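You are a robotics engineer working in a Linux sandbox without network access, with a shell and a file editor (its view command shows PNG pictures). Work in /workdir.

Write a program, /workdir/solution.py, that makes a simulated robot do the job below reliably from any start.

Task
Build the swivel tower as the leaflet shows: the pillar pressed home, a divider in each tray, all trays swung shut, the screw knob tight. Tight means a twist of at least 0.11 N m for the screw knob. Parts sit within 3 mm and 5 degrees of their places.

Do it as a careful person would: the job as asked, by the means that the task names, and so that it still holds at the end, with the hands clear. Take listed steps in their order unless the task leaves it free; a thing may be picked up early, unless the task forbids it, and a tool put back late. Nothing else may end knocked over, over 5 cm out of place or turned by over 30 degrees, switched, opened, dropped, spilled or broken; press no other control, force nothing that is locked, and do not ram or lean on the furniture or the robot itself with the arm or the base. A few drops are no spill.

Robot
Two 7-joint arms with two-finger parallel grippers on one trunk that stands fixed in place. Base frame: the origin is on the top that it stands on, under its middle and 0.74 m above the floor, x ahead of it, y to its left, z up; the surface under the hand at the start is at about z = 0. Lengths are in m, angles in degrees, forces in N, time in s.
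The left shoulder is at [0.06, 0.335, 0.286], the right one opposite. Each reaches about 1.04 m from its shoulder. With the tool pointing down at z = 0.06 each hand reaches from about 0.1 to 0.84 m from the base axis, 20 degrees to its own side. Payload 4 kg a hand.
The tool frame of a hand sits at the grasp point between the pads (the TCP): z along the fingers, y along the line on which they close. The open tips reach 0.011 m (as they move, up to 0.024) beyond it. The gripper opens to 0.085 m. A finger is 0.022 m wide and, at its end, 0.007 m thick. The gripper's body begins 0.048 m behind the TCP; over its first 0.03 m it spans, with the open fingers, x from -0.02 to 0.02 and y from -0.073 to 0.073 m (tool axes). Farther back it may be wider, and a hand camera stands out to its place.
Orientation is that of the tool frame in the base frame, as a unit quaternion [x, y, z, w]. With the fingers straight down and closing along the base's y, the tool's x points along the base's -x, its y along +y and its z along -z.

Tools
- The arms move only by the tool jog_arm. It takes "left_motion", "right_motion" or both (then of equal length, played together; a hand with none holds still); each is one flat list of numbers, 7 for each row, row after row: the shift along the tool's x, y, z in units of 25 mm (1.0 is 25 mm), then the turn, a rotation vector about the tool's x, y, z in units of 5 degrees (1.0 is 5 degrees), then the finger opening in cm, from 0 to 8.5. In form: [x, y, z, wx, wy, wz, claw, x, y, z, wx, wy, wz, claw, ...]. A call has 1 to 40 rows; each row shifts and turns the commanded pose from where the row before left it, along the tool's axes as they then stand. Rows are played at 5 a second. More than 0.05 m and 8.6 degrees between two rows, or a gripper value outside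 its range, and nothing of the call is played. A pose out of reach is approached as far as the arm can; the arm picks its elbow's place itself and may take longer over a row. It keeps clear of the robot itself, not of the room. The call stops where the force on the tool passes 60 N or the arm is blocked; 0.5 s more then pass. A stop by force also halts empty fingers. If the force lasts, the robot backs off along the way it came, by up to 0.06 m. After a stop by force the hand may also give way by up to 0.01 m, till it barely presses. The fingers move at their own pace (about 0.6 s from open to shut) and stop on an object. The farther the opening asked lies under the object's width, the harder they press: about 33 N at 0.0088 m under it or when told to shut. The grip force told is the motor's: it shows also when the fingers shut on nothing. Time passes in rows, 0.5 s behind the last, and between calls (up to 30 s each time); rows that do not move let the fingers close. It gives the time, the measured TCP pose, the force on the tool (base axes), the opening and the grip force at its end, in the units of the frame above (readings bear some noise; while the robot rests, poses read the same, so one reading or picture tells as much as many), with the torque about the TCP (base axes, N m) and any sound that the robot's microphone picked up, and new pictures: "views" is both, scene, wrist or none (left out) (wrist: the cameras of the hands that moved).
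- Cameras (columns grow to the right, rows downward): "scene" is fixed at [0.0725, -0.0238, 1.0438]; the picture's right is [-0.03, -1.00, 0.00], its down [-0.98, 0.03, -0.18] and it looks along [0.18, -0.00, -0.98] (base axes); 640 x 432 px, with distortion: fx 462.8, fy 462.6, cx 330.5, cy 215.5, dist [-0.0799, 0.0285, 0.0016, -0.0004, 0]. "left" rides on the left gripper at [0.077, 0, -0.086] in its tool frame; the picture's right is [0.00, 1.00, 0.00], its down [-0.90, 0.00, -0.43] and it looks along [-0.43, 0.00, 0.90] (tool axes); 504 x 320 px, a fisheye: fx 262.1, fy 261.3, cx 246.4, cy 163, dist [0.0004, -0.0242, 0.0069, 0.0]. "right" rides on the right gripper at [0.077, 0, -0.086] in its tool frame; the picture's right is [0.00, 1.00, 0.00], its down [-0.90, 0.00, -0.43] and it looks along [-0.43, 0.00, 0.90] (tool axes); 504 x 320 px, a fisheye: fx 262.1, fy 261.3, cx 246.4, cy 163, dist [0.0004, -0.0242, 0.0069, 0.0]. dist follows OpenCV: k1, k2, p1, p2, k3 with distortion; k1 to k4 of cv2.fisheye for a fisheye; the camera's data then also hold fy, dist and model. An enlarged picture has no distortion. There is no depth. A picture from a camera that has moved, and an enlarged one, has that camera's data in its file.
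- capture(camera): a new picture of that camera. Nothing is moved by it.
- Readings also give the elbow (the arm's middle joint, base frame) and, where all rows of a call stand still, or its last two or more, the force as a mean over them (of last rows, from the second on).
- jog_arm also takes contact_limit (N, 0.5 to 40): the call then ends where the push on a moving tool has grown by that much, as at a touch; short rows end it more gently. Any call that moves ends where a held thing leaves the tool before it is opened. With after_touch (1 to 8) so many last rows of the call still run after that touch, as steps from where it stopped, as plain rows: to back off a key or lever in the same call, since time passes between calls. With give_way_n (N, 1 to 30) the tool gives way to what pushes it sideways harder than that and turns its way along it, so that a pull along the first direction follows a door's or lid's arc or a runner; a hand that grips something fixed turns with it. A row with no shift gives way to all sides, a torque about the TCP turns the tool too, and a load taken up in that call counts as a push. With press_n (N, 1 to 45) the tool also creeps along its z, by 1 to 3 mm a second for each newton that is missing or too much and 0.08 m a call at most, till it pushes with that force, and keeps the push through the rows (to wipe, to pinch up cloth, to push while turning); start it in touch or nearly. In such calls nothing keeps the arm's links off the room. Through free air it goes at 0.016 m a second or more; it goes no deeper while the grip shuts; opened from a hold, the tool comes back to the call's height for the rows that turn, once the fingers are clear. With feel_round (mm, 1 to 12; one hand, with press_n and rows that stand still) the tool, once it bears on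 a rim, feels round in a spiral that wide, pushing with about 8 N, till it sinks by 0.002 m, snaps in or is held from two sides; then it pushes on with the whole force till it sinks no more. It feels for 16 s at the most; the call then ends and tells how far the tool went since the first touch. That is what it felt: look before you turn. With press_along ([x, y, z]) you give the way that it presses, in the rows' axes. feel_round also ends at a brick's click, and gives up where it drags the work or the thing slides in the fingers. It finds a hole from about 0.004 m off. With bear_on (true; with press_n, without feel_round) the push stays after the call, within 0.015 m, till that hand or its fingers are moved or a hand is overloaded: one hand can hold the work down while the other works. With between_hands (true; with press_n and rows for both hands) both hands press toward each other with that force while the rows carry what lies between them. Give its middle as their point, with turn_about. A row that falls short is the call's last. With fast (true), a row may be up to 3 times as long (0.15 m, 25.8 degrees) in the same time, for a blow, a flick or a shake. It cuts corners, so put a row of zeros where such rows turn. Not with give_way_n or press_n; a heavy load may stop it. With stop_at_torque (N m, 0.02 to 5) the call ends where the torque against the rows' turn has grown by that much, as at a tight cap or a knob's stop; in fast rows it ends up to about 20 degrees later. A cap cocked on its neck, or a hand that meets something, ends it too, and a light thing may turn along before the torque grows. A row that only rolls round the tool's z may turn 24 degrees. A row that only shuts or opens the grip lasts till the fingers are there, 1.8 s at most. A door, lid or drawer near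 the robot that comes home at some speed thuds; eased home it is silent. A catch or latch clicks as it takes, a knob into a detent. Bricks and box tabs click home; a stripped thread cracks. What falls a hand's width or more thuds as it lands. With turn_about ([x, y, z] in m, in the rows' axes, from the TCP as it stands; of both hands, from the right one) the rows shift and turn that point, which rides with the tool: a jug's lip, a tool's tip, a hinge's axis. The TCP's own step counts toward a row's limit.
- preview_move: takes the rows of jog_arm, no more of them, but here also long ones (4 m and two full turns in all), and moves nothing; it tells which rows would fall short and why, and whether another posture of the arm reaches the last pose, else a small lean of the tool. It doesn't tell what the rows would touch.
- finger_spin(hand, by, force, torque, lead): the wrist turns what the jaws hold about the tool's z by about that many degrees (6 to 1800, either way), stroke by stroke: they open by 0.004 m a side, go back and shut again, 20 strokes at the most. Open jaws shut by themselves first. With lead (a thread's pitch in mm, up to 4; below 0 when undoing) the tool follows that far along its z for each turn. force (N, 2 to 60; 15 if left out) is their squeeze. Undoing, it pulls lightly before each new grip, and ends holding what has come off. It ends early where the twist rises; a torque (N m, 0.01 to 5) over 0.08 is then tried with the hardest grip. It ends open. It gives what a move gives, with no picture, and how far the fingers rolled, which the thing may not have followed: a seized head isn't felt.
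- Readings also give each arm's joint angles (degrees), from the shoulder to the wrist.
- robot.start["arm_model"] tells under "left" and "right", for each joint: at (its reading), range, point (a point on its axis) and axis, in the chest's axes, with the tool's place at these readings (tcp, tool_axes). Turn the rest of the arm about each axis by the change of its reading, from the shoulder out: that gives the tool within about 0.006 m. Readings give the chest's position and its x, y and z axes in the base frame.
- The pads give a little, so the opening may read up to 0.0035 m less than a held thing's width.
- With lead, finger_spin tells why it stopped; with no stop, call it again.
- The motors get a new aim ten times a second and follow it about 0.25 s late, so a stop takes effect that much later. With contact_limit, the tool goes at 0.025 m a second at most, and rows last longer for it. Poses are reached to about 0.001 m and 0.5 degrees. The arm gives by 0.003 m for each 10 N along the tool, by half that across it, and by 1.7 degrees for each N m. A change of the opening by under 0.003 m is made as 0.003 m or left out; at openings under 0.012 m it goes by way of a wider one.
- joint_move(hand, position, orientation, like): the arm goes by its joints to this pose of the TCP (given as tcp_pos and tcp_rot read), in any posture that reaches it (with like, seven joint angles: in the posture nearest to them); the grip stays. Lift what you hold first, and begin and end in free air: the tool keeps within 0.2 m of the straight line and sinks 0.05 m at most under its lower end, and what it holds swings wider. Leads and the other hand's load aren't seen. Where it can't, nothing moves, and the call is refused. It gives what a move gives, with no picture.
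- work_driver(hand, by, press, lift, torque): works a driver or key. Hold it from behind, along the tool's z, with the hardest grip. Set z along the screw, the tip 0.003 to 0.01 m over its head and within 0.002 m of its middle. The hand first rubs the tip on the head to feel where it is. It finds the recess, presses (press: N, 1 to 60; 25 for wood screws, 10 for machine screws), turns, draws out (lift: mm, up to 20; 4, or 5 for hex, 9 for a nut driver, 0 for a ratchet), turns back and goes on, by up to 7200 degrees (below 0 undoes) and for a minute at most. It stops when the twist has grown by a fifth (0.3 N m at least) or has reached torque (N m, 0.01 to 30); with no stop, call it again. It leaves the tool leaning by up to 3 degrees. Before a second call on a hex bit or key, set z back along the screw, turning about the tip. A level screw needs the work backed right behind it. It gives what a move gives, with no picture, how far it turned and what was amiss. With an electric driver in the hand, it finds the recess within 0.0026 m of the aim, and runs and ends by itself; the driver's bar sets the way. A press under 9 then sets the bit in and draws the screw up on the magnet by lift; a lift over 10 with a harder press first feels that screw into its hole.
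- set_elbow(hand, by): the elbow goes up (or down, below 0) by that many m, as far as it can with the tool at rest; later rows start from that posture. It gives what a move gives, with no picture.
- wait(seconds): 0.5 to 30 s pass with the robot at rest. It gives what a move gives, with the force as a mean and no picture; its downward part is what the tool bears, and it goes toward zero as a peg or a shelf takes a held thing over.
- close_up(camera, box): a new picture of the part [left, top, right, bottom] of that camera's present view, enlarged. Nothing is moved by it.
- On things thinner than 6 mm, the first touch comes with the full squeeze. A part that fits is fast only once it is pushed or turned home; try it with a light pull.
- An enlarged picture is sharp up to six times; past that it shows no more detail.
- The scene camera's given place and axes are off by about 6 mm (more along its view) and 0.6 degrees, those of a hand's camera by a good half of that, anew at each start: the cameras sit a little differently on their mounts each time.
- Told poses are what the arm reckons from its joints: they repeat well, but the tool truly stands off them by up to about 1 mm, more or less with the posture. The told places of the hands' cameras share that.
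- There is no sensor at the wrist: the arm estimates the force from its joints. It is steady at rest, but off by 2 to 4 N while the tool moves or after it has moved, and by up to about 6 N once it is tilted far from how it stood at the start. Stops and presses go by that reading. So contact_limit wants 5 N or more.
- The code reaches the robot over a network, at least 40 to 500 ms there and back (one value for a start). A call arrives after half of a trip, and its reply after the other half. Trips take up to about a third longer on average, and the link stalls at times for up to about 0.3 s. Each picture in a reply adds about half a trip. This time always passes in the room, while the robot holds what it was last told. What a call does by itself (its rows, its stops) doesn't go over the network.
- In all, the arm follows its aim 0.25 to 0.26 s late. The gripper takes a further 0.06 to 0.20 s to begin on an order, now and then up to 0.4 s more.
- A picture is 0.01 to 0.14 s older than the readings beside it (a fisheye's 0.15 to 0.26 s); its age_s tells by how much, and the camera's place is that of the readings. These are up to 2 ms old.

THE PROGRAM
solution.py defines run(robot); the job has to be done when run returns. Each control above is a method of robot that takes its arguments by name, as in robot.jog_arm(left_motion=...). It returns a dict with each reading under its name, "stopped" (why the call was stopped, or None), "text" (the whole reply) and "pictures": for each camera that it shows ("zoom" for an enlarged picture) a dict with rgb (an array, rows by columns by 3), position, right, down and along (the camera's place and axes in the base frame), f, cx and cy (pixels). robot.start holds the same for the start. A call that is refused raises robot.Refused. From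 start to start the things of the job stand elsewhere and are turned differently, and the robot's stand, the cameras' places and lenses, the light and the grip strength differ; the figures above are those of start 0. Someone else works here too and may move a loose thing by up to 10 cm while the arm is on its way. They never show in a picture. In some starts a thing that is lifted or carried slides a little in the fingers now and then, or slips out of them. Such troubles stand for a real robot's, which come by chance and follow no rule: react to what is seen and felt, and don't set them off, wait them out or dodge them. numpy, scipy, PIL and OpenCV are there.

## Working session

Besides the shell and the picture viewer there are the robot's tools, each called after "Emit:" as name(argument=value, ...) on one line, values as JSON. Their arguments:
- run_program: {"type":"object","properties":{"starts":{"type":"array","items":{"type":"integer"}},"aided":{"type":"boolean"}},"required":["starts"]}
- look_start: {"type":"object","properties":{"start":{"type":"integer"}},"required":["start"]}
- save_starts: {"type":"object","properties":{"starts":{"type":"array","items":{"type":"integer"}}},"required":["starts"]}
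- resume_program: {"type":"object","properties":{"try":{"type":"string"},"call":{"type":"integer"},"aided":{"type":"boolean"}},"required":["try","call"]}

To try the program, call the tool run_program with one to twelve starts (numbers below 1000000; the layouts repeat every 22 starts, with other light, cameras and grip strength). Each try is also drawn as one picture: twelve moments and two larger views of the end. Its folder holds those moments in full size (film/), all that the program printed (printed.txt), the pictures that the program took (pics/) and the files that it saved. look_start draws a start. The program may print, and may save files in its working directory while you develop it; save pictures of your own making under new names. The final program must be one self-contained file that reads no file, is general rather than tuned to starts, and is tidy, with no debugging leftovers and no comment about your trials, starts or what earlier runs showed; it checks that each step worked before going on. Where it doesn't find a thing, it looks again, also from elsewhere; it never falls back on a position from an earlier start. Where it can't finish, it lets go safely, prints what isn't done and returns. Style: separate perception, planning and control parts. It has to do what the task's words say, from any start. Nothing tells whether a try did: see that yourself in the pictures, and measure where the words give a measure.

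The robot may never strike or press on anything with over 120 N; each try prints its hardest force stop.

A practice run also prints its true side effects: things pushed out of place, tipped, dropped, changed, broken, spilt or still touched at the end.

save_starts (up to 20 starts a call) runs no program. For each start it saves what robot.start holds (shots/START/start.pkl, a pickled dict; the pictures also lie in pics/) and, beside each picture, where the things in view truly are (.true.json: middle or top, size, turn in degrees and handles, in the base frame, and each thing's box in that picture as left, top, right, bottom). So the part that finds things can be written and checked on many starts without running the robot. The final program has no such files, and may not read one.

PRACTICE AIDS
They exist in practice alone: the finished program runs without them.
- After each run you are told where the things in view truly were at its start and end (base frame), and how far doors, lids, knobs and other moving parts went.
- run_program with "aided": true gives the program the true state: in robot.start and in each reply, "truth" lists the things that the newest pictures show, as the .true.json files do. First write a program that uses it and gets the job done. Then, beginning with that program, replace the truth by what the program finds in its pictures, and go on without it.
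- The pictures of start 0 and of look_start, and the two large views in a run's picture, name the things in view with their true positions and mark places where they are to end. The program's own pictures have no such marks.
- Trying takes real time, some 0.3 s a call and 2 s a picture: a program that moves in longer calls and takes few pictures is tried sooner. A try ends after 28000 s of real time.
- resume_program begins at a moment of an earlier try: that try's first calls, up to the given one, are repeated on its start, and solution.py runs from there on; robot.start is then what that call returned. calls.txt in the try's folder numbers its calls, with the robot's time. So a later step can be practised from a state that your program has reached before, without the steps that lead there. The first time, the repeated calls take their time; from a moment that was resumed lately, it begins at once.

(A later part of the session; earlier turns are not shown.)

```bash
cd /workdir; sed -n 1,470p src/30_perception.py
```

```text
# ======================================================================================
# Perception
# ======================================================================================

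SCORE, NOTHING = operator.itemgetter(0), (0, None)    # for pairs of a score and a thing


@dataclass(eq=False)
class Body:
    """A shape at a pose; fits move it along and about the axes of `pivot`, a pose within it."""
    shape: Shape
    pose: np.ndarray
    pivot: np.ndarray = field(default_factory=shift)

    @property
    def frame(self):
        return self.pose @ self.pivot

    def step(self, change):
        self.pose = self.frame @ nudge(change) @ inv(self.pivot)

    def solids(self):
        return [solid.moved(self.pose) for solid in self.shape.solids]

    def skin(self):
        return place(self.pose, self.shape.skin())


def assembly(shown, hidden=()):
    """One shape made of several bodies; the hidden ones add no outlines."""
    return Shape([], [solid for body in (*shown, *hidden) for solid in body.solids()],
                 [Piece(body.shape, body.pose) for body in shown])


@dataclass(eq=False)
class Mount:
    """How a camera truly sits against its told place, and how well that is known."""
    error: np.ndarray = field(default_factory=shift)
    weight: np.ndarray = field(
        default_factory=lambda: np.diag(in_metres([3.5] * 3 + [0.35] * 3) ** -2.0))

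    def pin(self, point, off):
        """Notes that a known point, given in the camera's frame, is seen `off` from its place."""
        self.error = self.error @ shift(*-off)
        lever = np.c_[np.eye(3), np.cross(np.eye(3), point).T]
        self.weight = self.weight + lever.T @ lever / (0.15 * MM) ** 2


def told_pose(picture):
    """The pose of the camera that took a picture: x to the right, y down, z along the view."""
    pose = shift(*picture["position"])
    pose[:3, :3] = Rotation.from_matrix(
        np.array([picture[axis] for axis in ("right", "down", "along")]).T).as_matrix()
    return pose


class Camera:
    """The lens of a picture at a told pose; `cover` holds the solids of the hand that carries it."""

    def __init__(self, picture, told, mount, cover):
        self.picture, self.told, self.mount, self.cover = picture, told, mount, cover
        self.size = np.array(picture["rgb"].shape[1::-1])
        self.fisheye = picture.get("model") == "fisheye"    # its centre counts from a pixel's corner
        self.centre = np.array([picture["cx"], picture["cy"]]) - 0.5 * self.fisheye

    @property
    def pose(self):
        return self.told @ self.mount.error

    def project(self, points):
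        """The pixels of points, and whether they lie in the picture."""
        picture, pose = self.picture, self.pose
        p = (points - pose[:3, 3]) @ pose[:3, :3]
        flat = p[..., :2] / np.maximum(p[..., 2:], 1e-3)
        square = (flat ** 2).sum(-1, keepdims=True) + 1e-12
        if self.fisheye:
            angle = np.arctan(np.sqrt(square))
            bend = np.polyval([*picture["dist"][::-1], 1], angle ** 2)
            flat = flat * angle * bend / np.sqrt(square)
        focal = [picture["f"], picture.get("fy", picture["f"])]
        pixels = flat * focal + self.centre
        inside = (pixels > 2).all(-1) & (pixels < self.size - 3).all(-1) & (square[..., 0] < 3.2)
        return pixels, inside

    def visible(self, points, solids=()):
        seen, eye = self.project(points)[1], self.pose[:3, 3]
        for solid in [*self.cover, *solids]:
            seen &= ~solid.hides(eye, points)
        return seen


class View(Camera):
    """A camera with the picture that it took."""

    def __init__(self, picture, mount, cover=()):
        super().__init__(picture, told_pose(picture), mount, cover)
        rgb = cv2.GaussianBlur(picture["rgb"].astype(np.float32), (0, 0), 0.6)
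        self.colours = np.dstack([rgb, rgb.min(2)])

    def read(self, pixels):
        """Red, green, blue and whiteness at a two-dimensional array of pixels."""
        return cv2.remap(self.colours, pixels.astype(np.float32), None, cv2.INTER_LINEAR,
                         borderMode=cv2.BORDER_REPLICATE)

    def colour(self, points, solids=()):
        """The median colour of the points in sight, or None if there are too few."""
        seen = self.visible(points, solids)
        if seen.sum() < 8:
            return None
        return np.median(self.read(self.project(points[seen])[0][None])[0, :, :3], axis=0)


class EdgeTrace:
    """The edges that a view shows across the visible samples of a body's outline."""
    STEP = 0.5

    def __init__(self, body, view, solids):
        self.view, self.body = view, body
        eye = place(inv(body.pose), view.pose[:3, 3])
        samples = body.shape.samples(eye)
        points = place(body.pose, samples[:, :3])
        seen = view.visible(points, [*solids, *body.solids()])
        along = samples[:, 3:6] @ body.pose[:3, :3].T
        pixels = view.project(points)[0]
        slope = np.stack([view.project(points + 1e-5 * axis)[0] - pixels
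                          for axis in np.eye(3)], -1) / 1e-5
        tangent = np.einsum("nij,nj->ni", slope, along)
        seen &= norm(tangent, axis=1) > 0.2 * norm(slope[:, 0], axis=1)
        self.total, self.count = len(samples), int(seen.sum())
        self.local, self.white = samples[seen, :3], samples[seen, 6]
        self.points, self.pixels, self.tangent = points[seen], pixels[seen], unit(tangent[seen])
        self.normal = self.tangent[:, ::-1] * [-1, 1]
        self.pull = np.einsum("ni,nij->nj", self.normal, slope[seen])

    def response(self, pose):
        """How far each edge moves, in pixels, per step of whatever has that pose."""
        pull = self.pull @ pose[:3, :3]
        return np.c_[pull, np.cross(place(inv(pose), self.points), pull)]

    def scan(self, reach):
        """Finds the edges within `reach` pixels: their offsets and strengths."""
        ticks = np.arange(-np.ceil(reach / self.STEP) - 3, np.ceil(reach / self.STEP) + 4)
        across = self.pixels[:, None] + (ticks * self.STEP)[:, None] * self.normal[:, None]
        left, middle, right = (self.view.read(across + side * self.tangent[:, None])
                               for side in (-1, 0, 1))
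        colour = (left + middle + right) / 3
        rise = colour[:, 2:] - colour[:, :-2]
        slant = norm((right - left)[:, 1:-1, :3], axis=2) / 2 / np.sqrt(3)
        size = np.where(self.white[:, None] == 0, norm(rise[..., :3], axis=2) / np.sqrt(3),
                        np.maximum(rise[..., 3] * -self.white[:, None], 0))
        before, peak, after = size[:, :-2], size[:, 1:-1], size[:, 2:]
        contrast = peak / (colour[:, 2:-2, :3].mean(2) + 25)
        strength = contrast ** 2 / (contrast ** 2 + 0.05 ** 2)
        strength *= peak ** 2 / (peak ** 2 + (2 * slant[:, 1:-1]) ** 2 + 1e-6)
        self.strength = np.where((peak > before) & (peak >= after), strength, 0)
        bend = np.minimum(before - 2 * peak + after, -1e-6)
        self.offset = (ticks[2:-2] + np.clip((before - after) / (2 * bend), -1, 1)) * self.STEP

    def nearest(self, blur):
        """For each sample, the offset and the weight of the likeliest edge."""
        weight = self.strength * np.exp(-0.5 * (self.offset / blur[:, None]) ** 2)
        best = np.arange(self.count), weight.argmax(1)
        return self.offset[best], weight[best]

    def blur(self, doubt):
        """A doubt in metres as pixels."""
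        return np.hypot(norm(self.pull, axis=1) * doubt, 0.6)

    def votes(self, steps, doubt):
        """The support of the edges for each of some small steps of the body."""
        moves = self.response(self.body.frame) @ steps.T
        self.scan(min(abs(moves).max(), 80) + 1)
        sigma = np.median(self.blur(doubt)) / self.STEP
        spread = cv2.GaussianBlur(self.strength.astype(np.float32), (2 * int(3 * sigma) + 1, 1),
                                  sigma) * sigma * np.sqrt(2 * np.pi)
        width = spread.shape[1]
        index = np.clip(np.rint(moves / self.STEP).astype(int) + width // 2, 0, width - 1)
        return np.take_along_axis(np.minimum(spread, 1), index, 1).sum(0)


def traces_of(body, views, solids):
    traces = (EdgeTrace(body, view, solids) for view in views)
    return [trace for trace in traces if trace.count >= 6]


def in_metres(six):
    """Three lengths in millimetres and three angles in degrees as metres and radians."""
    return np.array(six, float) * np.repeat([MM, np.pi / 180], 3)


def search(body, views, span, solids=(), ticks=15):
    """Moves a body to the best place on a grid of steps within `span` (mm and degrees)."""
    span = in_metres(span)
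    axes = [np.linspace(-s, s, ticks) if s else [0] for s in span]
    steps = np.array(list(itertools.product(*axes)))
    doubt = max(span[:3].max(), 0.04 * span[3:].max()) / (ticks - 1)
    traces = traces_of(body, views, solids)
    if traces:
        votes = sum(trace.votes(steps, doubt) for trace in traces)
        votes *= 1 - 0.03 * ((steps / np.maximum(span, 1e-9)) ** 2).sum(1)
        body.step(steps[votes.argmax()])


def refine(bodies, views, freedom, solids=(), mounts=(), doubts=(1.0, 0.6, 0.4, 0.25)):
    """Fits bodies to the edges next to their outlines, and with them the given mounts.

    `freedom` tells how far a body may be off along and about its axes (mm and degrees).
    """
    size = 6 * (len(bodies) + len(mounts))
    stiffness = np.diag(np.maximum(in_metres(freedom), 1e-7) ** -2.0)
    starts = [body.frame for body in bodies] + [mount.error for mount in mounts]
    priors = [stiffness] * len(bodies) + [mount.weight for mount in mounts]
    for doubt in doubts:
        matrix, vector = np.zeros((size, size)), np.zeros(size)
        now = [body.frame for body in bodies] + [mount.error for mount in mounts]
        for k, prior in enumerate(priors):
            matrix[6 * k:6 * k + 6, 6 * k:6 * k + 6] = prior
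            vector[6 * k:6 * k + 6] = prior @ step_between(now[k], starts[k])
        for k, body in enumerate(bodies):
            others = [s for other in bodies if other is not body for s in other.solids()]
            for trace in traces_of(body, views, [*solids, *others]):
                blur = trace.blur(doubt * MM)
                trace.scan(2.5 * blur.max())
                offset, weight = trace.nearest(blur)
                rows = np.zeros((trace.count, size))
                rows[:, 6 * k:6 * k + 6] = trace.response(body.frame)
                if trace.view.mount in mounts:
                    m = 6 * (len(bodies) + mounts.index(trace.view.mount))
                    rows[:, m:m + 6] = -trace.response(trace.view.pose)
                weight = weight / trace.blur(0.3 * MM) ** 2
                matrix += rows.T @ (rows * weight[:, None])
                vector += rows.T @ (offset * weight)
        step = np.linalg.solve(matrix, vector).reshape(-1, 6)
        for body, change in zip(bodies, step):
            body.step(change)
        for mount, change in zip(mounts, step[len(bodies):]):
            mount.error = mount.error @ nudge(change)


def support(body, view, solids=()):
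    """The share of a body's visible outline that lies on edges, and the share that is visible."""
    trace = EdgeTrace(body, view, solids)
    if trace.count < 6:
        return 0.0, 0.0
    blur = trace.blur(0.4 * MM)
    trace.scan(2 * blur.max())
    return trace.nearest(blur)[1].mean(), trace.count / trace.total


def agreement(body, views, solids=(), least_seen=0.4):
    """The mean support of the three best views that show enough of a body."""
    found = [support(body, view, solids) for view in views]
    shares = [share for share, seen in found if seen > least_seen]
    return np.mean(sorted(shares)[-3:]) if shares else 0.0


def hue_of(body, views, samples, solids=()):
    """The hue and the saturation at some samples of a body; None for both if none are in sight."""
    colours = [view.colour(place(body.pose, samples[:, :3]), solids) for view in views]
    colours = [colour / (colour.max() + 10) for colour in colours if colour is not None]
    if not colours:
        return None, None
    hue, saturation, _ = colorsys.rgb_to_hsv(*np.median(colours, axis=0))
    return 360 * hue, saturation


def has_colour(name, hue, saturation):
    """Whether a colour suits the named part."""
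    if hue is None:
        return False
    if name in TRAY_HUES:
        nearest = min(TRAY_HUES, key=lambda tray: abs(wrap(TRAY_HUES[tray] - hue)))
        return saturation > 0.2 and name == nearest
    if name == "lid":
        return 15 < hue < 50
    if name == "knob":
        return 0.1 < saturation < 0.75 and abs(wrap(hue - 5)) < 24
    return saturation < (0.15 if 20 < hue < 55 else 0.3)    # white rather than wood


def flute_shades(x, view, moved):
    """How much lighter a divider's wave is than the hollow beside it, at some places along it.

    `moved` takes points from the divider's frame to where they are to be read.
    """
    light, dark = (view.read(view.project(moved(np.c_[x, side * flute(x), 20 + 0 * x] * MM))[0])
                   [..., :3].mean(2) for side in (1, -1))
    return (light - dark) / (light + dark + 10)


def flute_contrast(divider, view, solids, steps):
    """For each small step of a divider, how plainly its flute shows and ends where it should."""
    def moved(points):
        points = place(inv(divider.pivot), points)
        return place(divider.frame, points + steps[:, None, :3] + np.cross(steps[:, None, 3:], points))

    x = np.arange(-44.5, 45)
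    x = x[(abs(flute(x)) > 0.6) & (abs(abs(x) - 37) > 1.2)]
    x = x[view.visible(place(divider.pose, np.c_[x, flute(x), 20 + 0 * x] * MM), solids)]
    if (abs(x) < 37).sum() < 12:
        return np.zeros(len(steps))
    contrast = flute_shades(x, view, moved)
    beyond = sum(np.maximum(contrast[:, side * x > 37].sum(1), 0) for side in (1, -1))
    return (contrast[:, abs(x) < 37].sum(1) - beyond) / (abs(x) < 37).sum()


def count_crests(dividers, views):
    """Moves a divider, as fitted to each view, along its flute till the flute's ends match.

    A flute that is moved by one crest looks the same on a divider that is turned round.
    """
    crests = CREST_AT + CREST_PITCH * np.arange(-4 - CREST_COUNT // 2, 5 + CREST_COUNT // 2)
    contrast = sum(flute_shades(crests + off, view, lambda points: place(divider.pose, [points]))[0]
                   for divider, view in zip(dividers, views) for off in (-0.5, 0, 0.5))
    count = np.convolve(contrast, np.ones(CREST_COUNT), "valid").argmax() - 4
    for divider in dividers:
        divider.pose = (divider.pose @ shift((CREST_AT + count * CREST_PITCH) * MM)
                        @ turn_z(180 * count) @ shift(-CREST_AT * MM))


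def summits(scores, width, count):
    """The rows and columns of the highest scores that have none higher next to them."""
    tops = np.argwhere(scores == cv2.dilate(scores, np.ones((width, width))))
    return tops[np.argsort(-scores[tuple(tops.T)])[:count]]


def best_of(found, least):
    """Of some pairs of a score and a thing, the best thing, unless it scores less than `least`."""
    score, thing = max(found, key=SCORE, default=NOTHING)
    return thing if score >= least else None


class Plan:
    """The directions of the edges that some views show, laid out on a level plane."""
    CELL = 2 * MM

    def __init__(self, views, height, region, solids=()):
        self.corner, far = np.array(region, float)
        coarse = np.ceil((far - self.corner) / (4 * self.CELL)).astype(int)
        x, y = (self.corner[k] + (4 * np.arange(coarse[k]) + 1.5) * self.CELL for k in (0, 1))
        points = np.dstack([*np.meshgrid(x, y), np.full(coarse[::-1], height)])
        total, self.field = 1e-3, 0
        for view in views:
            pixels = view.project(points)[0]
            detail = np.minimum(*(norm(np.gradient(pixels, axis=k), axis=2) for k in (0, 1))) / 4
            weight = view.visible(points, solids) * np.minimum(detail, 1.3) ** 3
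            weight = cv2.resize(cv2.erode(weight, None), None, fx=4, fy=4)[..., None]
            colour = view.read(cv2.resize(pixels, None, fx=4, fy=4))[..., :3]
            colour = cv2.GaussianBlur(np.log(colour + 20), (0, 0), 0.6)
            dx, dy = (cv2.Sobel(colour, -1, *order, scale=0.125) for order in ((1, 0), (0, 1)))
            xx, yy, xy = (cv2.transform(product, np.ones((1, 3)) / 3)
                          for product in (dx * dx, dy * dy, dx * dy))
            self.field += weight * np.dstack([yy - xx, -2 * xy]) / (xx + yy + 0.03 ** 2)[..., None]
            total += weight
        self.field = (self.field / total).astype(np.float32)

    def template(self, outline, yaw):
        """The cells of a turned outline and the directions expected there."""
        cells = np.rint(place(turn_z(yaw), outline[:, :3])[:, :2] / self.CELL).astype(int)
        x, y = place(turn_z(yaw), outline[:, 3:6]).T[:2]
        return cells, np.c_[x * x - y * y, 2 * x * y] / len(outline)

    def match(self, outline, yaw):
        """How well a turned outline fits at each cell."""
        cells, directions = self.template(outline, yaw)
        half = abs(cells).max()
        kernel = np.zeros((2 * half + 1, 2 * half + 1, 2), np.float32)
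        np.add.at(kernel, (cells[:, 1] + half, cells[:, 0] + half), directions)
        return sum(cv2.filter2D(self.field[..., k], -1, kernel[..., k],
                                borderType=cv2.BORDER_CONSTANT) for k in (0, 1))

    def peaks(self, outline, yaws, count):
        """The poses at which an outline fits best, the best first."""
        scores = np.array([self.match(outline, yaw) for yaw in yaws])
        return [shift(*self.corner + np.array([x, y]) * self.CELL)
                @ turn_z(yaws[scores[:, y, x].argmax()])
                for y, x in summits(scores.max(0), 15, count) if scores[:, y, x].max() > 0.15]

    def heading(self, outline, pose):
        """The pose, turned on the spot to where an outline fits best."""
        centre = np.rint((pose[:2, 3] - self.corner) / self.CELL).astype(int)

        def score(yaw):
            cells, directions = self.template(outline, yaw)
            column, row = np.clip(cells + centre, 0, np.array(self.field.shape[1::-1]) - 1).T
            return (self.field[row, column] * directions).sum()

        return shift(*pose[:3, 3]) @ turn_z(max(range(0, 360, 3), key=score))


class Finder:
    """Finds the parts that stand on the table, within a region that some views show."""

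    def __init__(self, views, region, solids=()):
        self.views, self.region, self.solids, self.plans = views, region, list(solids), {}

    def plan(self, height):
        if height not in self.plans:
            self.plans[height] = Plan(self.views, height * MM, self.region, self.solids)
        return self.plans[height]

    def settle(self, shape, pose, turning=4):
        """A body fitted on the table near a pose, and how well the views agree with it."""
        body = Body(shape, pose)
        views = sorted((view for view in self.views if view.visible(pose[None, :3, 3]).all()),
                       key=lambda view: norm(view.pose[:3, 3] - pose[:3, 3])
                       / view.picture["f"])[:4] or self.views
        search(body, views, (3, 3, 0, 0, 0, turning), self.solids, ticks=7)
        refine([body], views, (3, 3, 0, 0, 0, turning), self.solids, doubts=(0.8, 0.5, 0.3))
        return agreement(body, views, self.solids, 0.25), body

    def rims(self):
        return [Body(RIM, pose) for pose in self.plan(24).peaks(TRAY_RIM, [0], 5)]

    def find(self, name):
        """A thing by its name, or None."""
        if name in TRAY_HUES:
            return best_of([(score, body) for score, body in self.trays
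                            if has_colour(name, *hue_of(body, self.views, arc(18, 3)))], 0.33)
        return {"foot": self.foot, "rack": self.rack, "pillar": self.pillar, "lid": self.lid,
                "knob": self.knob}[name]()

    def trays(self):
        """What may be trays, each with its score."""
        plan = self.plan(24)
        return [self.settle(TRAY, plan.heading(TRAY_SLEEVE, pose))
                for pose in plan.peaks(TRAY_RIM, [0], 9)]

    def lid(self):
        plan = self.plan(6)
        found = [self.settle(LID, plan.heading(np.vstack(LID.edges[:-1]), pose))
                 for pose in plan.peaks(arc(42, 7), [0], 9)]
        return best_of([(score, body) for score, body in found
                        if has_colour("lid", *hue_of(body, self.views, arc(26, 7)))], 0.55)

    def foot(self, shape=FOOT):
        square = rectangle(125, 125, 15, corner=14.5)
        centre = shift(*-np.array(FOOT_MIDDLE) * MM)
        return best_of([self.settle(shape, pose @ turn_z(quarter) @ centre)
                        for pose in self.plan(15).peaks(square, range(0, 90, 5), 3)
                        for quarter in range(0, 360, 90)], 0.5)

    def rack(self):
        """The rack with its dividers; as it half matches a slot away, it is tried all along."""
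        _, rack = max((self.settle(RACK, pose)
                       for pose in self.plan(28).peaks(SLOT_LINES, range(0, 180, 6), 4)),
                      key=SCORE, default=NOTHING)
        full = assembly([Body(RACK, shift()), *(Body(DIVIDER, slot) for slot in SLOTS)])
        rack = rack and best_of([self.settle(full, rack.pose @ shift(y=y * MM), 2)
                                 for y in range(-78, 79, 6)], 0.3)
        return rack and Body(RACK, rack.pose)

    def pillar(self):
        """The pillar on its stand; the pose is that of the stand."""
        shape = assembly([Body(STAND, shift()), Body(PILLAR, shift(z=STAND_TOP))])
        return best_of([self.settle(shape, pose, 8)
                        for pose in self.plan(6).peaks(STAND_OUTLINE, range(0, 90, 10), 8)], 0.35)

    def knob(self):
        found = []
        for pose in self.plan(15).peaks(arc(14, 15, spacing=2), [0], 10):
            score, body = self.settle(KNOB, pose, 0)
            hue, saturation = hue_of(body, self.views, arc(10, 19, spacing=2))
            if has_colour("knob", hue, saturation):
                found.append((score * np.exp(-(wrap(hue - 5) / 24) ** 4), body))
        return best_of(found, 0.3)
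```

```bash
cd /workdir; sed -n 471,900p src/30_perception.py
```

```text
class Heap:
    """The edges that some views show at all heights of a region, to find a fallen part in."""
    CELL, LEVEL, LEVELS, BORDER, WAYS = 2 * Plan.CELL, 8 * MM, 24, 20, 8

    def __init__(self, views, region, solids):
        self.views, self.solids, self.corner = views, solids, np.r_[region[0], 0]
        fields = [Plan(views, level * self.LEVEL, region, solids).field
                  for level in range(self.LEVELS)]
        self.edges = []    # for each direction, the strength of the edges by level, y and x
        for angle in np.arange(self.WAYS) * 2 * np.pi / self.WAYS:
            along = np.float32([np.cos(angle), np.sin(angle)])
            maps = np.clip([cv2.dilate(field @ along, None)[::2, ::2] for field in fields], 0, 1)
            self.edges.append(np.pad(np.int16(255 * maps), ((0, 0), *[[self.BORDER] * 2] * 2)))

    @staticmethod
    def attitudes(looks):
        """Poses on the table that bring each side of a part to the top."""
        for tilt in range(36, 91, 18) if looks.spin == 180 else range(0, 181, 18):
            count = max(1, 2 * round(looks.spin * np.sin(np.radians(tilt)) / 40))
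            for spin in np.arange(count) * looks.spin / count:
                pose = turn_y(tilt) @ turn_z(spin) @ inv(looks.shape.middle())
                yield shift(z=-place(pose, looks.shape.skin())[:, 2].min()) @ pose

    def peaks(self, looks, attitude, top, wanted):
        """The best scores and poses of a part in one attitude that rests no higher than `top`."""
        eye = place(inv(attitude), (0, 0, 0.4))
        samples = looks.shape.samples(eye)
        samples = samples[~np.any([s.hides(eye, samples[:, :3]) for s in looks.shape.solids], 0)
                          & (abs(samples[:, 3:6] @ attitude[2, :3]) < 0.8)]
        count = min(len(samples), 48)
        samples = np.vstack([samples[np.arange(count) * len(samples) // count], *looks.voids])
        points, along = place(attitude, samples[:, :3]), samples[:, 3:6] @ attitude[:3, :3].T
        levels = np.rint(points[:, 2] / self.LEVEL).astype(int).clip(0)
        yaws = np.linspace(0, 360, int(900 * norm(points[:, :2], axis=1).max()), endpoint=False)
        size = np.array(self.edges[0].shape) - [levels.max(), 2 * self.BORDER, 2 * self.BORDER]
        size[0] = min(size[0], top / self.LEVEL + 2)
        scores = np.zeros((len(yaws), *size), np.int16)
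        for score, yaw in zip(scores, yaws):
            cells = np.rint(place(turn_z(yaw), points) / self.CELL).astype(int) + self.BORDER
            ways = (np.arctan2(along[:, 1], along[:, 0]) / np.pi + yaw / 180) * self.WAYS
            for k, ((x, y, _), z, way) in enumerate(zip(cells, levels, ways)):
                edges = self.edges[round(way) % self.WAYS]
                edges = edges[z:z + size[0], y:y + size[1], x:x + size[2]]
                score += edges if k < count else -edges
        best = scores.max((0, 1))
        for y, x in summits(best, 7, wanted):
            yaw, z = np.unravel_index(scores[..., y, x].argmax(), scores.shape[:2])
            spot = self.corner + [x * self.CELL, y * self.CELL, z * self.LEVEL]
            yield best[y, x] / count, shift(*spot) @ turn_z(yaws[yaw]) @ attitude

    def guesses(self, name, looks, top):
        """The poses near which a part may lie, the likeliest first."""
        attitudes = list(self.attitudes(looks))
        peaks = [peak for pose in attitudes
                 for peak in self.peaks(looks, pose, top, max(5, 400 // len(attitudes)))]
        bodies = (Body(looks.shape, pose) for _, pose in sorted(peaks, key=SCORE, reverse=True))
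        poses = (body.pose for body in bodies if rests(body, self.solids, 10 * MM)
                 and shows_colour(name, body, looks, self.views, self.solids))
        return list(itertools.islice(poses, 40))


def flute_peaks(views, region, height):
    """The poses of upright dividers whose flutes some views may show near a height, best first."""
    xs, ys = (np.arange(*span, MM) for span in np.transpose(region))
    points = np.dstack([*np.meshgrid(xs, ys), np.full((len(ys), len(xs)), height)])
    shades = [np.log(view.read(view.project(points)[0])[..., :3].mean(2) + 15) for view in views]
    kernel, yaws, scores = np.zeros((75, 75)), np.arange(0, 180, 2.5), []
    kernel[38], kernel[36] = np.outer((1, -1), flute(np.arange(-37, 38)))
    for yaw in yaws:
        turned = cv2.warpAffine(kernel, cv2.getRotationMatrix2D((37, 37), -yaw, 1), (75, 75))
        scores.append(sum(cv2.dilate(cv2.filter2D(shade, -1, turned - turned.mean()),
                                     np.ones((7, 7))) for shade in shades))
    scores = np.array(scores)
    return [shift(xs[x], ys[y], height - 0.02) @ turn_z(yaws[scores[:, y, x].argmax()])
            for y, x in summits(scores.max(0), 9, 2000)]


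def in_line(pose, other):
    """Whether two dividers stand in one line, so that their flutes may be the same one."""
    ends = abs(place(inv(other) @ pose, [(-0.03, 0, 0.02), (0.03, 0, 0.02)]) - [0, 0, 0.02])
    return ends[:, 1].max() < 6 * MM and ends[:, 0].min() < 0.04 and ends[:, 2].max() < 0.015


def crossing(eyes, points):
    """The point nearest to the sight lines from some eyes through some points."""
    rays = unit(points - eyes)
    across = np.eye(3) - rays[:, :, None] * rays[:, None]
    return np.linalg.solve(across.sum(0), np.einsum("nij,nj->i", across, eyes))


def locate_flute(pose, views, solids):
    """Places a divider by its flute in two or more views; gives the contrast and the pose."""
    def fitted(pose, span=(4, 6, 0, 0, 0, 4)):
        dividers = [Body(DIVIDER, pose) for _ in views]
        contrasts = [fit_divider(*pair, solids, span) for pair in zip(dividers, views)]
        return np.array(contrasts), dividers

    top = shift(z=0.02)
    pitched = (fitted(pose @ top @ turn_y(pitch) @ inv(top)) for pitch in (0, 15, -15, 27, -27))
    contrasts, dividers = max(pitched, key=lambda fit: fit[0].sum())
    count_crests(dividers, views)
    contrasts, dividers = fitted(dividers[contrasts.argmax()].pose, (3, 6, 0, 0, 0, 2.4))
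    count_crests(dividers, views)
    plain = contrasts > 0.6 * contrasts.max()
    if plain.sum() < 2:
        return 0.0, pose
    eyes = np.array([view.pose[:3, 3] for view in views])[plain]
    ends = np.array([place(d.pose @ top, [(-0.037, 0, 0), (0.037, 0, 0)]) for d in dividers])[plain]
    first, last = crossing(eyes, ends[:, 0]), crossing(eyes, ends[:, 1])
    x, y, z = unit(last - first)
    return contrasts[plain].mean(), (shift(*(first + last) / 2) @ turn([0, 0, np.arctan2(y, x)])
                                     @ turn([0, -np.arcsin(z), 0]) @ inv(top))


def standing_divider(views, region, heights, solids, known):
    """The evidence for the plainest flute, other than those of known dividers, and its pose."""
    found = []
    for height in heights:
        tried = []
        for pose in flute_peaks(views, region, height):
            if (len(tried) < 3 and not any(in_line(pose, other) for other in known + tried)
                    and clearance(place(pose, (0, 0, 0.02)), solids) > -3 * MM):
                tried.append(pose)
        found += [locate_flute(pose, views, solids) for pose in tried]
    return max(((10 * contrast, pose) for contrast, pose in found
                if not any(in_line(pose, other) for other in known)), key=SCORE, default=NOTHING)


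def spread(body):
    return np.vstack([solid.surface(5 * MM) for solid in body.solids()])


def rests(body, solids, leeway):
    """Whether a body lies on the table or on some solids, give or take a leeway."""
    points = spread(body)
    lowest = points[:, 2].min()
    return lowest > -leeway and min(lowest, clearance(points, solids)) < leeway


def shows_colour(name, body, looks, views, solids):
    return has_colour(name, *hue_of(body, views, looks.patches, [*solids, *body.solids()]))


def stands_out(body, views, solids):
    """The share of a white outline along which the inside is clearly the whiter side."""
    found = [np.zeros(1)]
    for trace in traces_of(body, views, solids):
        out = trace.normal * (2 * MM * trace.white * norm(trace.pull, axis=1))[:, None]
        outer, inner = trace.view.read(trace.pixels + [out, -out])[..., 3]
        found.append(inner > 1.12 * outer)
    return np.concatenate(found).mean()


def looks_right(name, body, looks, views, solids):
    """Whether a body has the colour of the named part, and a divider's face stands out white."""
    if looks is LOOKS[DIVIDER] and min(stands_out(body, views, solids),
                                       agreement(body, views, solids, 0.1) + 0.05) < 0.78:
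        return False
    return shows_colour(name, body, looks, views, solids)


def evidence(body, views, solids):
    """How surely views show a body: the more of its outline they bear out, the surer."""
    found = [np.zeros(1)]
    for trace in traces_of(body, views, solids):
        blur = trace.blur(0.4 * MM)
        trace.scan(2 * blur.max())
        found.append(trace.nearest(blur)[1] - 0.35)
    found = np.concatenate(found)
    return found.sum() / np.sqrt(len(found))


class Scene:
    """Where the things of the job are: loose ones on the table, built ones on the foot."""

    def __init__(self):
        self.foot = None      # the pose of the tower
        self.fixed = {}       # the stand and the rack
        self.loose = {}
        self.built = {}       # with poses in the tower's frame, in the order of building

    def tower(self, but=None, bare=False):
        """The foot with what is built on it, as one body; a bare one shows foot and pillar only."""
        parts = [body for name, body in self.built.items() if name != but]
        layers = [body for body in parts if body.shape in (TRAY, LID) and not bare]
        shown = [Body(FOOT, shift()), *(body for body in parts if body.shape is PILLAR)]
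        shown += layers[-1:]
        return Body(assembly(shown, [body for body in parts if body not in shown]), self.foot)

    def track(self, view, solids=(), turns=(0,)):
        """Finds the tower a little off its noted place, perhaps turned round its rod."""
        shape, solids = self.tower().shape, [*solids, *self.on_table()]
        guesses = [Body(shape, self.foot @ swung(angle)) for angle in turns]
        self.foot = levelled(max(guesses, key=lambda g: fit_on_table(g, [view], solids, 6, 5)).pose)

    def refit(self, views, solids, pivot):
        """Fits the tower closely at a point, then its top tray; gives the views' agreement."""
        base, solids = self.tower(bare=True), solids + self.on_table()
        base.pose, base.pivot = levelled(self.foot), shift(*pivot)
        refine([base], views, (2, 2, 1, 0.25, 0.25, 2), solids, doubts=(1, 0.6, 0.4, 0.25, 0.2))
        self.foot = levelled(base.frame, base.frame[2, 3]) @ inv(base.pivot)
        name = self.open_tray()
        if name:
            noted = self.built[name].pose
            tray = Body(TRAY, self.foot @ swung(yaw_of(noted), noted[2, 3]), ROD)
            others = solids + self.tower(name).solids()
            search(tray, views, (0, 0, 0, 0, 0, 6), others, ticks=25)
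            refine([tray], views[-1:], (0.7, 0.7, 0.5, 0, 0, 2), others)
            self.built[name].pose = levelled(inv(self.foot) @ tray.pose, noted[2, 3])
        return agreement(base, views, solids, 0.1)

    def seat(self, step):
        """Where a part belongs; a divider goes where its tray has swung to."""
        if step.kind.shape is DIVIDER:
            return self.foot @ self.built[self.open_tray()].pose @ shift(z=TRAY_FLOOR)
        return self.foot @ step.seat

    def on_table(self, but=None):
        """The solids of all that is not in the tower."""
        bodies = [body for name, body in {**self.fixed, **self.loose}.items() if name != but]
        return [solid for body in bodies for solid in body.solids()]

    def solids(self, but=None):
        return self.on_table(but) + ([] if self.foot is None else self.tower(but).solids())

    def calibrate(self, views):
        """Gives some views from one place a mount of their own, fitted to the known things."""
        mount = replace(views[0].mount)
        for view in views:
            view.mount = mount
        bodies = [Body(body.shape, body.pose) for body in
                  (self.tower(), *self.fixed.values(), *self.loose.values())
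                  if body.shape is not DIVIDER]
        refine(bodies, views, (2, 2, 0, 0, 0, 2), mounts=[mount], doubts=(2, 1.2, 0.7, 0.4))

    def strays(self, name, shape, views, solids, near, reach, poses=()):
        """How some close views show a part lying within `reach` of a place, the surest way first.

        To bear out poses that were guessed before, the views must show it more plainly.
        """
        self.calibrate(views)
        region, solids = [near[:2, 3] - reach, near[:2, 3] + reach], solids + self.solids()
        top = max(body.pose[2, 3] for body in (Body(FOOT, shift(z=FOOT_TOP)),
                                               *self.built.values())) + TRAY_HEIGHT
        known = [body.pose for body in self.loose.values() if body.shape is shape]
        guesses = Heap(views, region, solids).guesses(name, LOOKS[shape], top)
        found = [fit_stray(name, shape, [*poses, *guesses], views, solids, known)]
        if shape is DIVIDER:
            by_tower = apart(near, self.foot) < reach + 0.05
            heights = [0.027, *[top + 2 * MM, top + 17 * MM] * bool(by_tower)]
            found.append(standing_divider(views, region, heights, solids, known))
        return [tidied(Body(shape, pose)) for score, pose in sorted(found, key=SCORE, reverse=True)
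                if score >= (3 if poses else 1.5)]

    def open_tray(self):
        """The name of the top tray, unless there is none or the lid is on it."""
        layers = [name for name, body in self.built.items() if body.shape in (TRAY, LID)]
        return layers[-1] if layers and layers[-1] in TRAY_HUES else None

    def set_rack(self, rack, names):
        """Notes the rack, with its y toward the stand, and the named dividers in its slots."""
        toward = place(inv(rack.pose), self.fixed["stand"].pose[:3, 3])
        rack.pose = rack.pose @ turn_z(0 if toward[1] > 0 else 180)
        self.fixed["rack"] = rack
        for slot, name in zip(SLOTS, names):
            self.loose[name] = Body(DIVIDER, rack.pose @ slot)

    def bench(self):
        """The frame of the work place: at the stand, and turned like the rack."""
        return shift(*self.fixed["stand"].pose[:3, 3]) @ turn_z(yaw_of(self.fixed["rack"].pose))


def calibrate_on_pads(pictures, eye, mount, gap):
    """Pins a hand camera's mount by where its pictures show the pads; `eye` is its told pose."""
    views = [View(picture, mount) for picture in pictures]
    for view in views:
        view.told = eye
    pads = Body(pad_outline(gap), shift())
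    search(pads, views, (9, 9, 9, 0, 0, 0), ticks=19)
    refine([pads], views, (3, 3, 3, 0.3, 0.3, 0.3))
    if agreement(pads, views) > 0.5:
        mount.pin(inv(eye)[:3, 3], pads.pose[:3, 3] @ eye[:3, :3])


def fit_on_table(body, views, solids, span=6, turning=4):
    """Fits a body that stands level within `span` mm of its pose; gives the views' agreement."""
    search(body, views, (span, span, 0, 0, 0, turning), solids, ticks=13)
    refine([body], views, (3, 3, 0.5, 0.2, 0.2, turning), solids)
    return agreement(body, views, solids, 0.12)


def fit_turnable(body, views, solids):
    """Fits a tray or the lid: first its middle, then its turn."""
    fit_on_table(body, views, solids, 7, 0)
    ears = body.shape.marks()
    turned = [Body(ears, body.pose @ turn_z(angle)) for angle in (0, -12, 12, -24, 24)]
    best = max(turned, key=lambda guess: fit_on_table(guess, views, solids, 0, 7))
    body.pose = body.pose @ turn_z(yaw_of(inv(body.pose) @ best.pose))
    refine([body], views, (3, 3, 0.5, 0.2, 0.2, 4), solids)
    return min(agreement(body, views, solids, 0.12),
               agreement(Body(ears, body.pose), views, solids, 0.12) + 0.1)


def fit_in_tower(body, views, solids):
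    """Fits a part that may sit a little high, askew or turned on the tower."""
    turning, tipping = 8 * (body.shape in (TRAY, LID)), 2 * (body.shape is not KNOB)
    search(body, views, (3, 3, 3, 0, 0, turning), solids, ticks=7)
    refine([body], views, (2, 2, 1.5, tipping, tipping, turning), solids,
           doubts=(1.5, 1, 0.7, 0.4, 0.25))
    return agreement(body, views, solids, 0.1)


def fit_divider(body, view, solids, span):
    """Fits a divider within `span` (mm and degrees) of its pose; gives its flute's contrast."""
    start, coarse = body.frame, np.array([1, 0.6, 1, 1, 2, 0.8])
    likely = in_metres((3, 6, 1.5, 1, 1.5, 3))
    for span, ticks in ((span, coarse), (np.minimum(span, coarse), coarse / 4)):
        axes = [np.linspace(-s, s, 2 * int(np.ceil(s / tick)) + 1) for s, tick in zip(span, ticks)]
        steps = in_metres(list(itertools.product(*axes)))
        contrast = flute_contrast(body, view, solids, steps)
        far = np.log1p(((steps + step_between(start, body.frame)) / likely) ** 2).sum(1)
        best = np.argmax((contrast + 0.01) * (1 - 0.05 * far))
        body.step(steps[best])
    return contrast[best]


def fit_in_hand(body, view):
    """Fits a part whose pivot lies between the pads, where it may have slid and swung."""
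    if body.shape is DIVIDER:
        view = View(view.picture, view.mount)    # the top edge shows between the fingers
        return fit_divider(body, view, [], (6, 2.4, 4, 0, 10, 0)) > 0.14
    across, along = (0, 2.4, 0, 3, 0, 3), (5, 0, 3, 0, 9, 0)
    orders, freedom = ([], [across, along], [along, across], [along]), (2, 0.8, 1.5, 1.5, 2.5, 2)
    if body.shape is KNOB:
        orders, freedom = ([(4, 2.4, 0, 0, 0, 0)],), (2, 0.8, 0.2, 0, 0, 0)
    guesses = [Body(body.shape, body.pose, body.pivot) for _ in orders]
    for guess, order in zip(guesses, orders):
        for span in order:
            search(guess, [view], span, ticks=17)
        for doubts in ((2, 1.5, 1.0, 0.6), (1.0, 0.7, 0.5, 0.3, 0.2)):
            if body.shape in (TRAY, LID):
                marks = Body(body.shape.marks(), guess.pose)
                search(marks, [view], (0, 0, 0, 0, 0, 7), ticks=29)
                guess.pose = marks.pose
            refine([guess], [view], freedom, doubts=doubts)
    body.pose = max(guesses, key=lambda guess: agreement(guess, [view], [], 0.08)).pose
    return agreement(body, [view], [], 0.08) > 0.4


def has_fallen(pose):
    return tilt_of(pose) > 2


def fit_stray(name, shape, poses, views, solids, known):
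    """The evidence for a part, other than the known ones, near one of some poses, and its pose."""
    looks, middle = LOOKS[shape], shape.middle()
    tipping = np.degrees(9 * MM / np.ptp(shape.skin(), axis=0).max())

    def fitted(pose):
        body = Body(looks.shape, pose, middle)
        search(body, views, (6, 6, 6, 0, 0, 0), solids, ticks=7)
        search(body, views, (2, 2, 2, tipping, tipping, 0), solids, ticks=5)
        refine([body], views, (5, 5, 5, 10, 10, 10), solids, doubts=(2, 1.4, 1, 0.7, 0.4, 0.3))
        plain = (all(norm((body.frame - other @ middle)[:3, 3]) > 6 * MM for other in known)
                 and rests(body, solids, 6 * MM) and looks_right(name, body, looks, views, solids))
        score = evidence(body, views, solids) + 0.3 * body.pose[2, 2]    # if in doubt, upright
        return score if plain else -np.inf, body.pose

    found, places = sorted(map(fitted, poses), key=SCORE, reverse=True), []
    for _, pose in list(found):
        if len(places) < 3 and all(apart(pose @ middle, other) > 0.012 for other in places):
            places.append(pose @ middle)
            found += [fitted(pose @ twin) for twin in looks.twins]
    score, pose = max(found, key=SCORE, default=NOTHING)
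    return (score, settled(Body(shape, pose), solids)) if score > 0 else NOTHING


def fit_fallen(name, body, view, solids):
    """Moves a part that lies anyhow a little over the table; tells whether a view shows it."""
    looks, middle = LOOKS[body.shape], (body.pose @ body.shape.middle())[:3, 3]
    guess = Body(looks.shape, body.pose, inv(body.pose) @ shift(*middle))
    search(guess, [view], (4, 4, 0, 0, 0, 3), solids, ticks=9)
    refine([guess], [view], (3, 3, 0.5, 1, 1, 3), solids, doubts=(1.4, 1, 0.7, 0.5, 0.3))
    body.pose = guess.pose
    return agreement(guess, [view], solids, 0.1) > 0.45 and looks_right(name, guess, looks, [view], solids)


def settled(body, solids):
    """The pose of a body, moved a little up or down till it just touches what it lies on."""
    points = spread(body)

    def loss(rise):
        moved = points + [0, 0, rise]
        return abs(min(moved[:, 2].min(), clearance(moved, solids))) + 0.1 * abs(rise)

    return shift(z=min(np.linspace(-2.5, 2.5, 21) * MM, key=loss)) @ body.pose


def tidied(body):
    """A found part, set level if it nearly is; a round one is turned so that its y lies level."""
    pose = body.pose
    if tilt_of(pose) < 5:
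        pose = levelled(pose, pose[2, 3] * (pose[2, 3] > 3 * MM))
    elif LOOKS[body.shape].spin == 0:
        pose = pose @ turn([0, 0, np.arctan2(pose[2, 1], pose[2, 0])])
    return Body(body.shape, pose)
```

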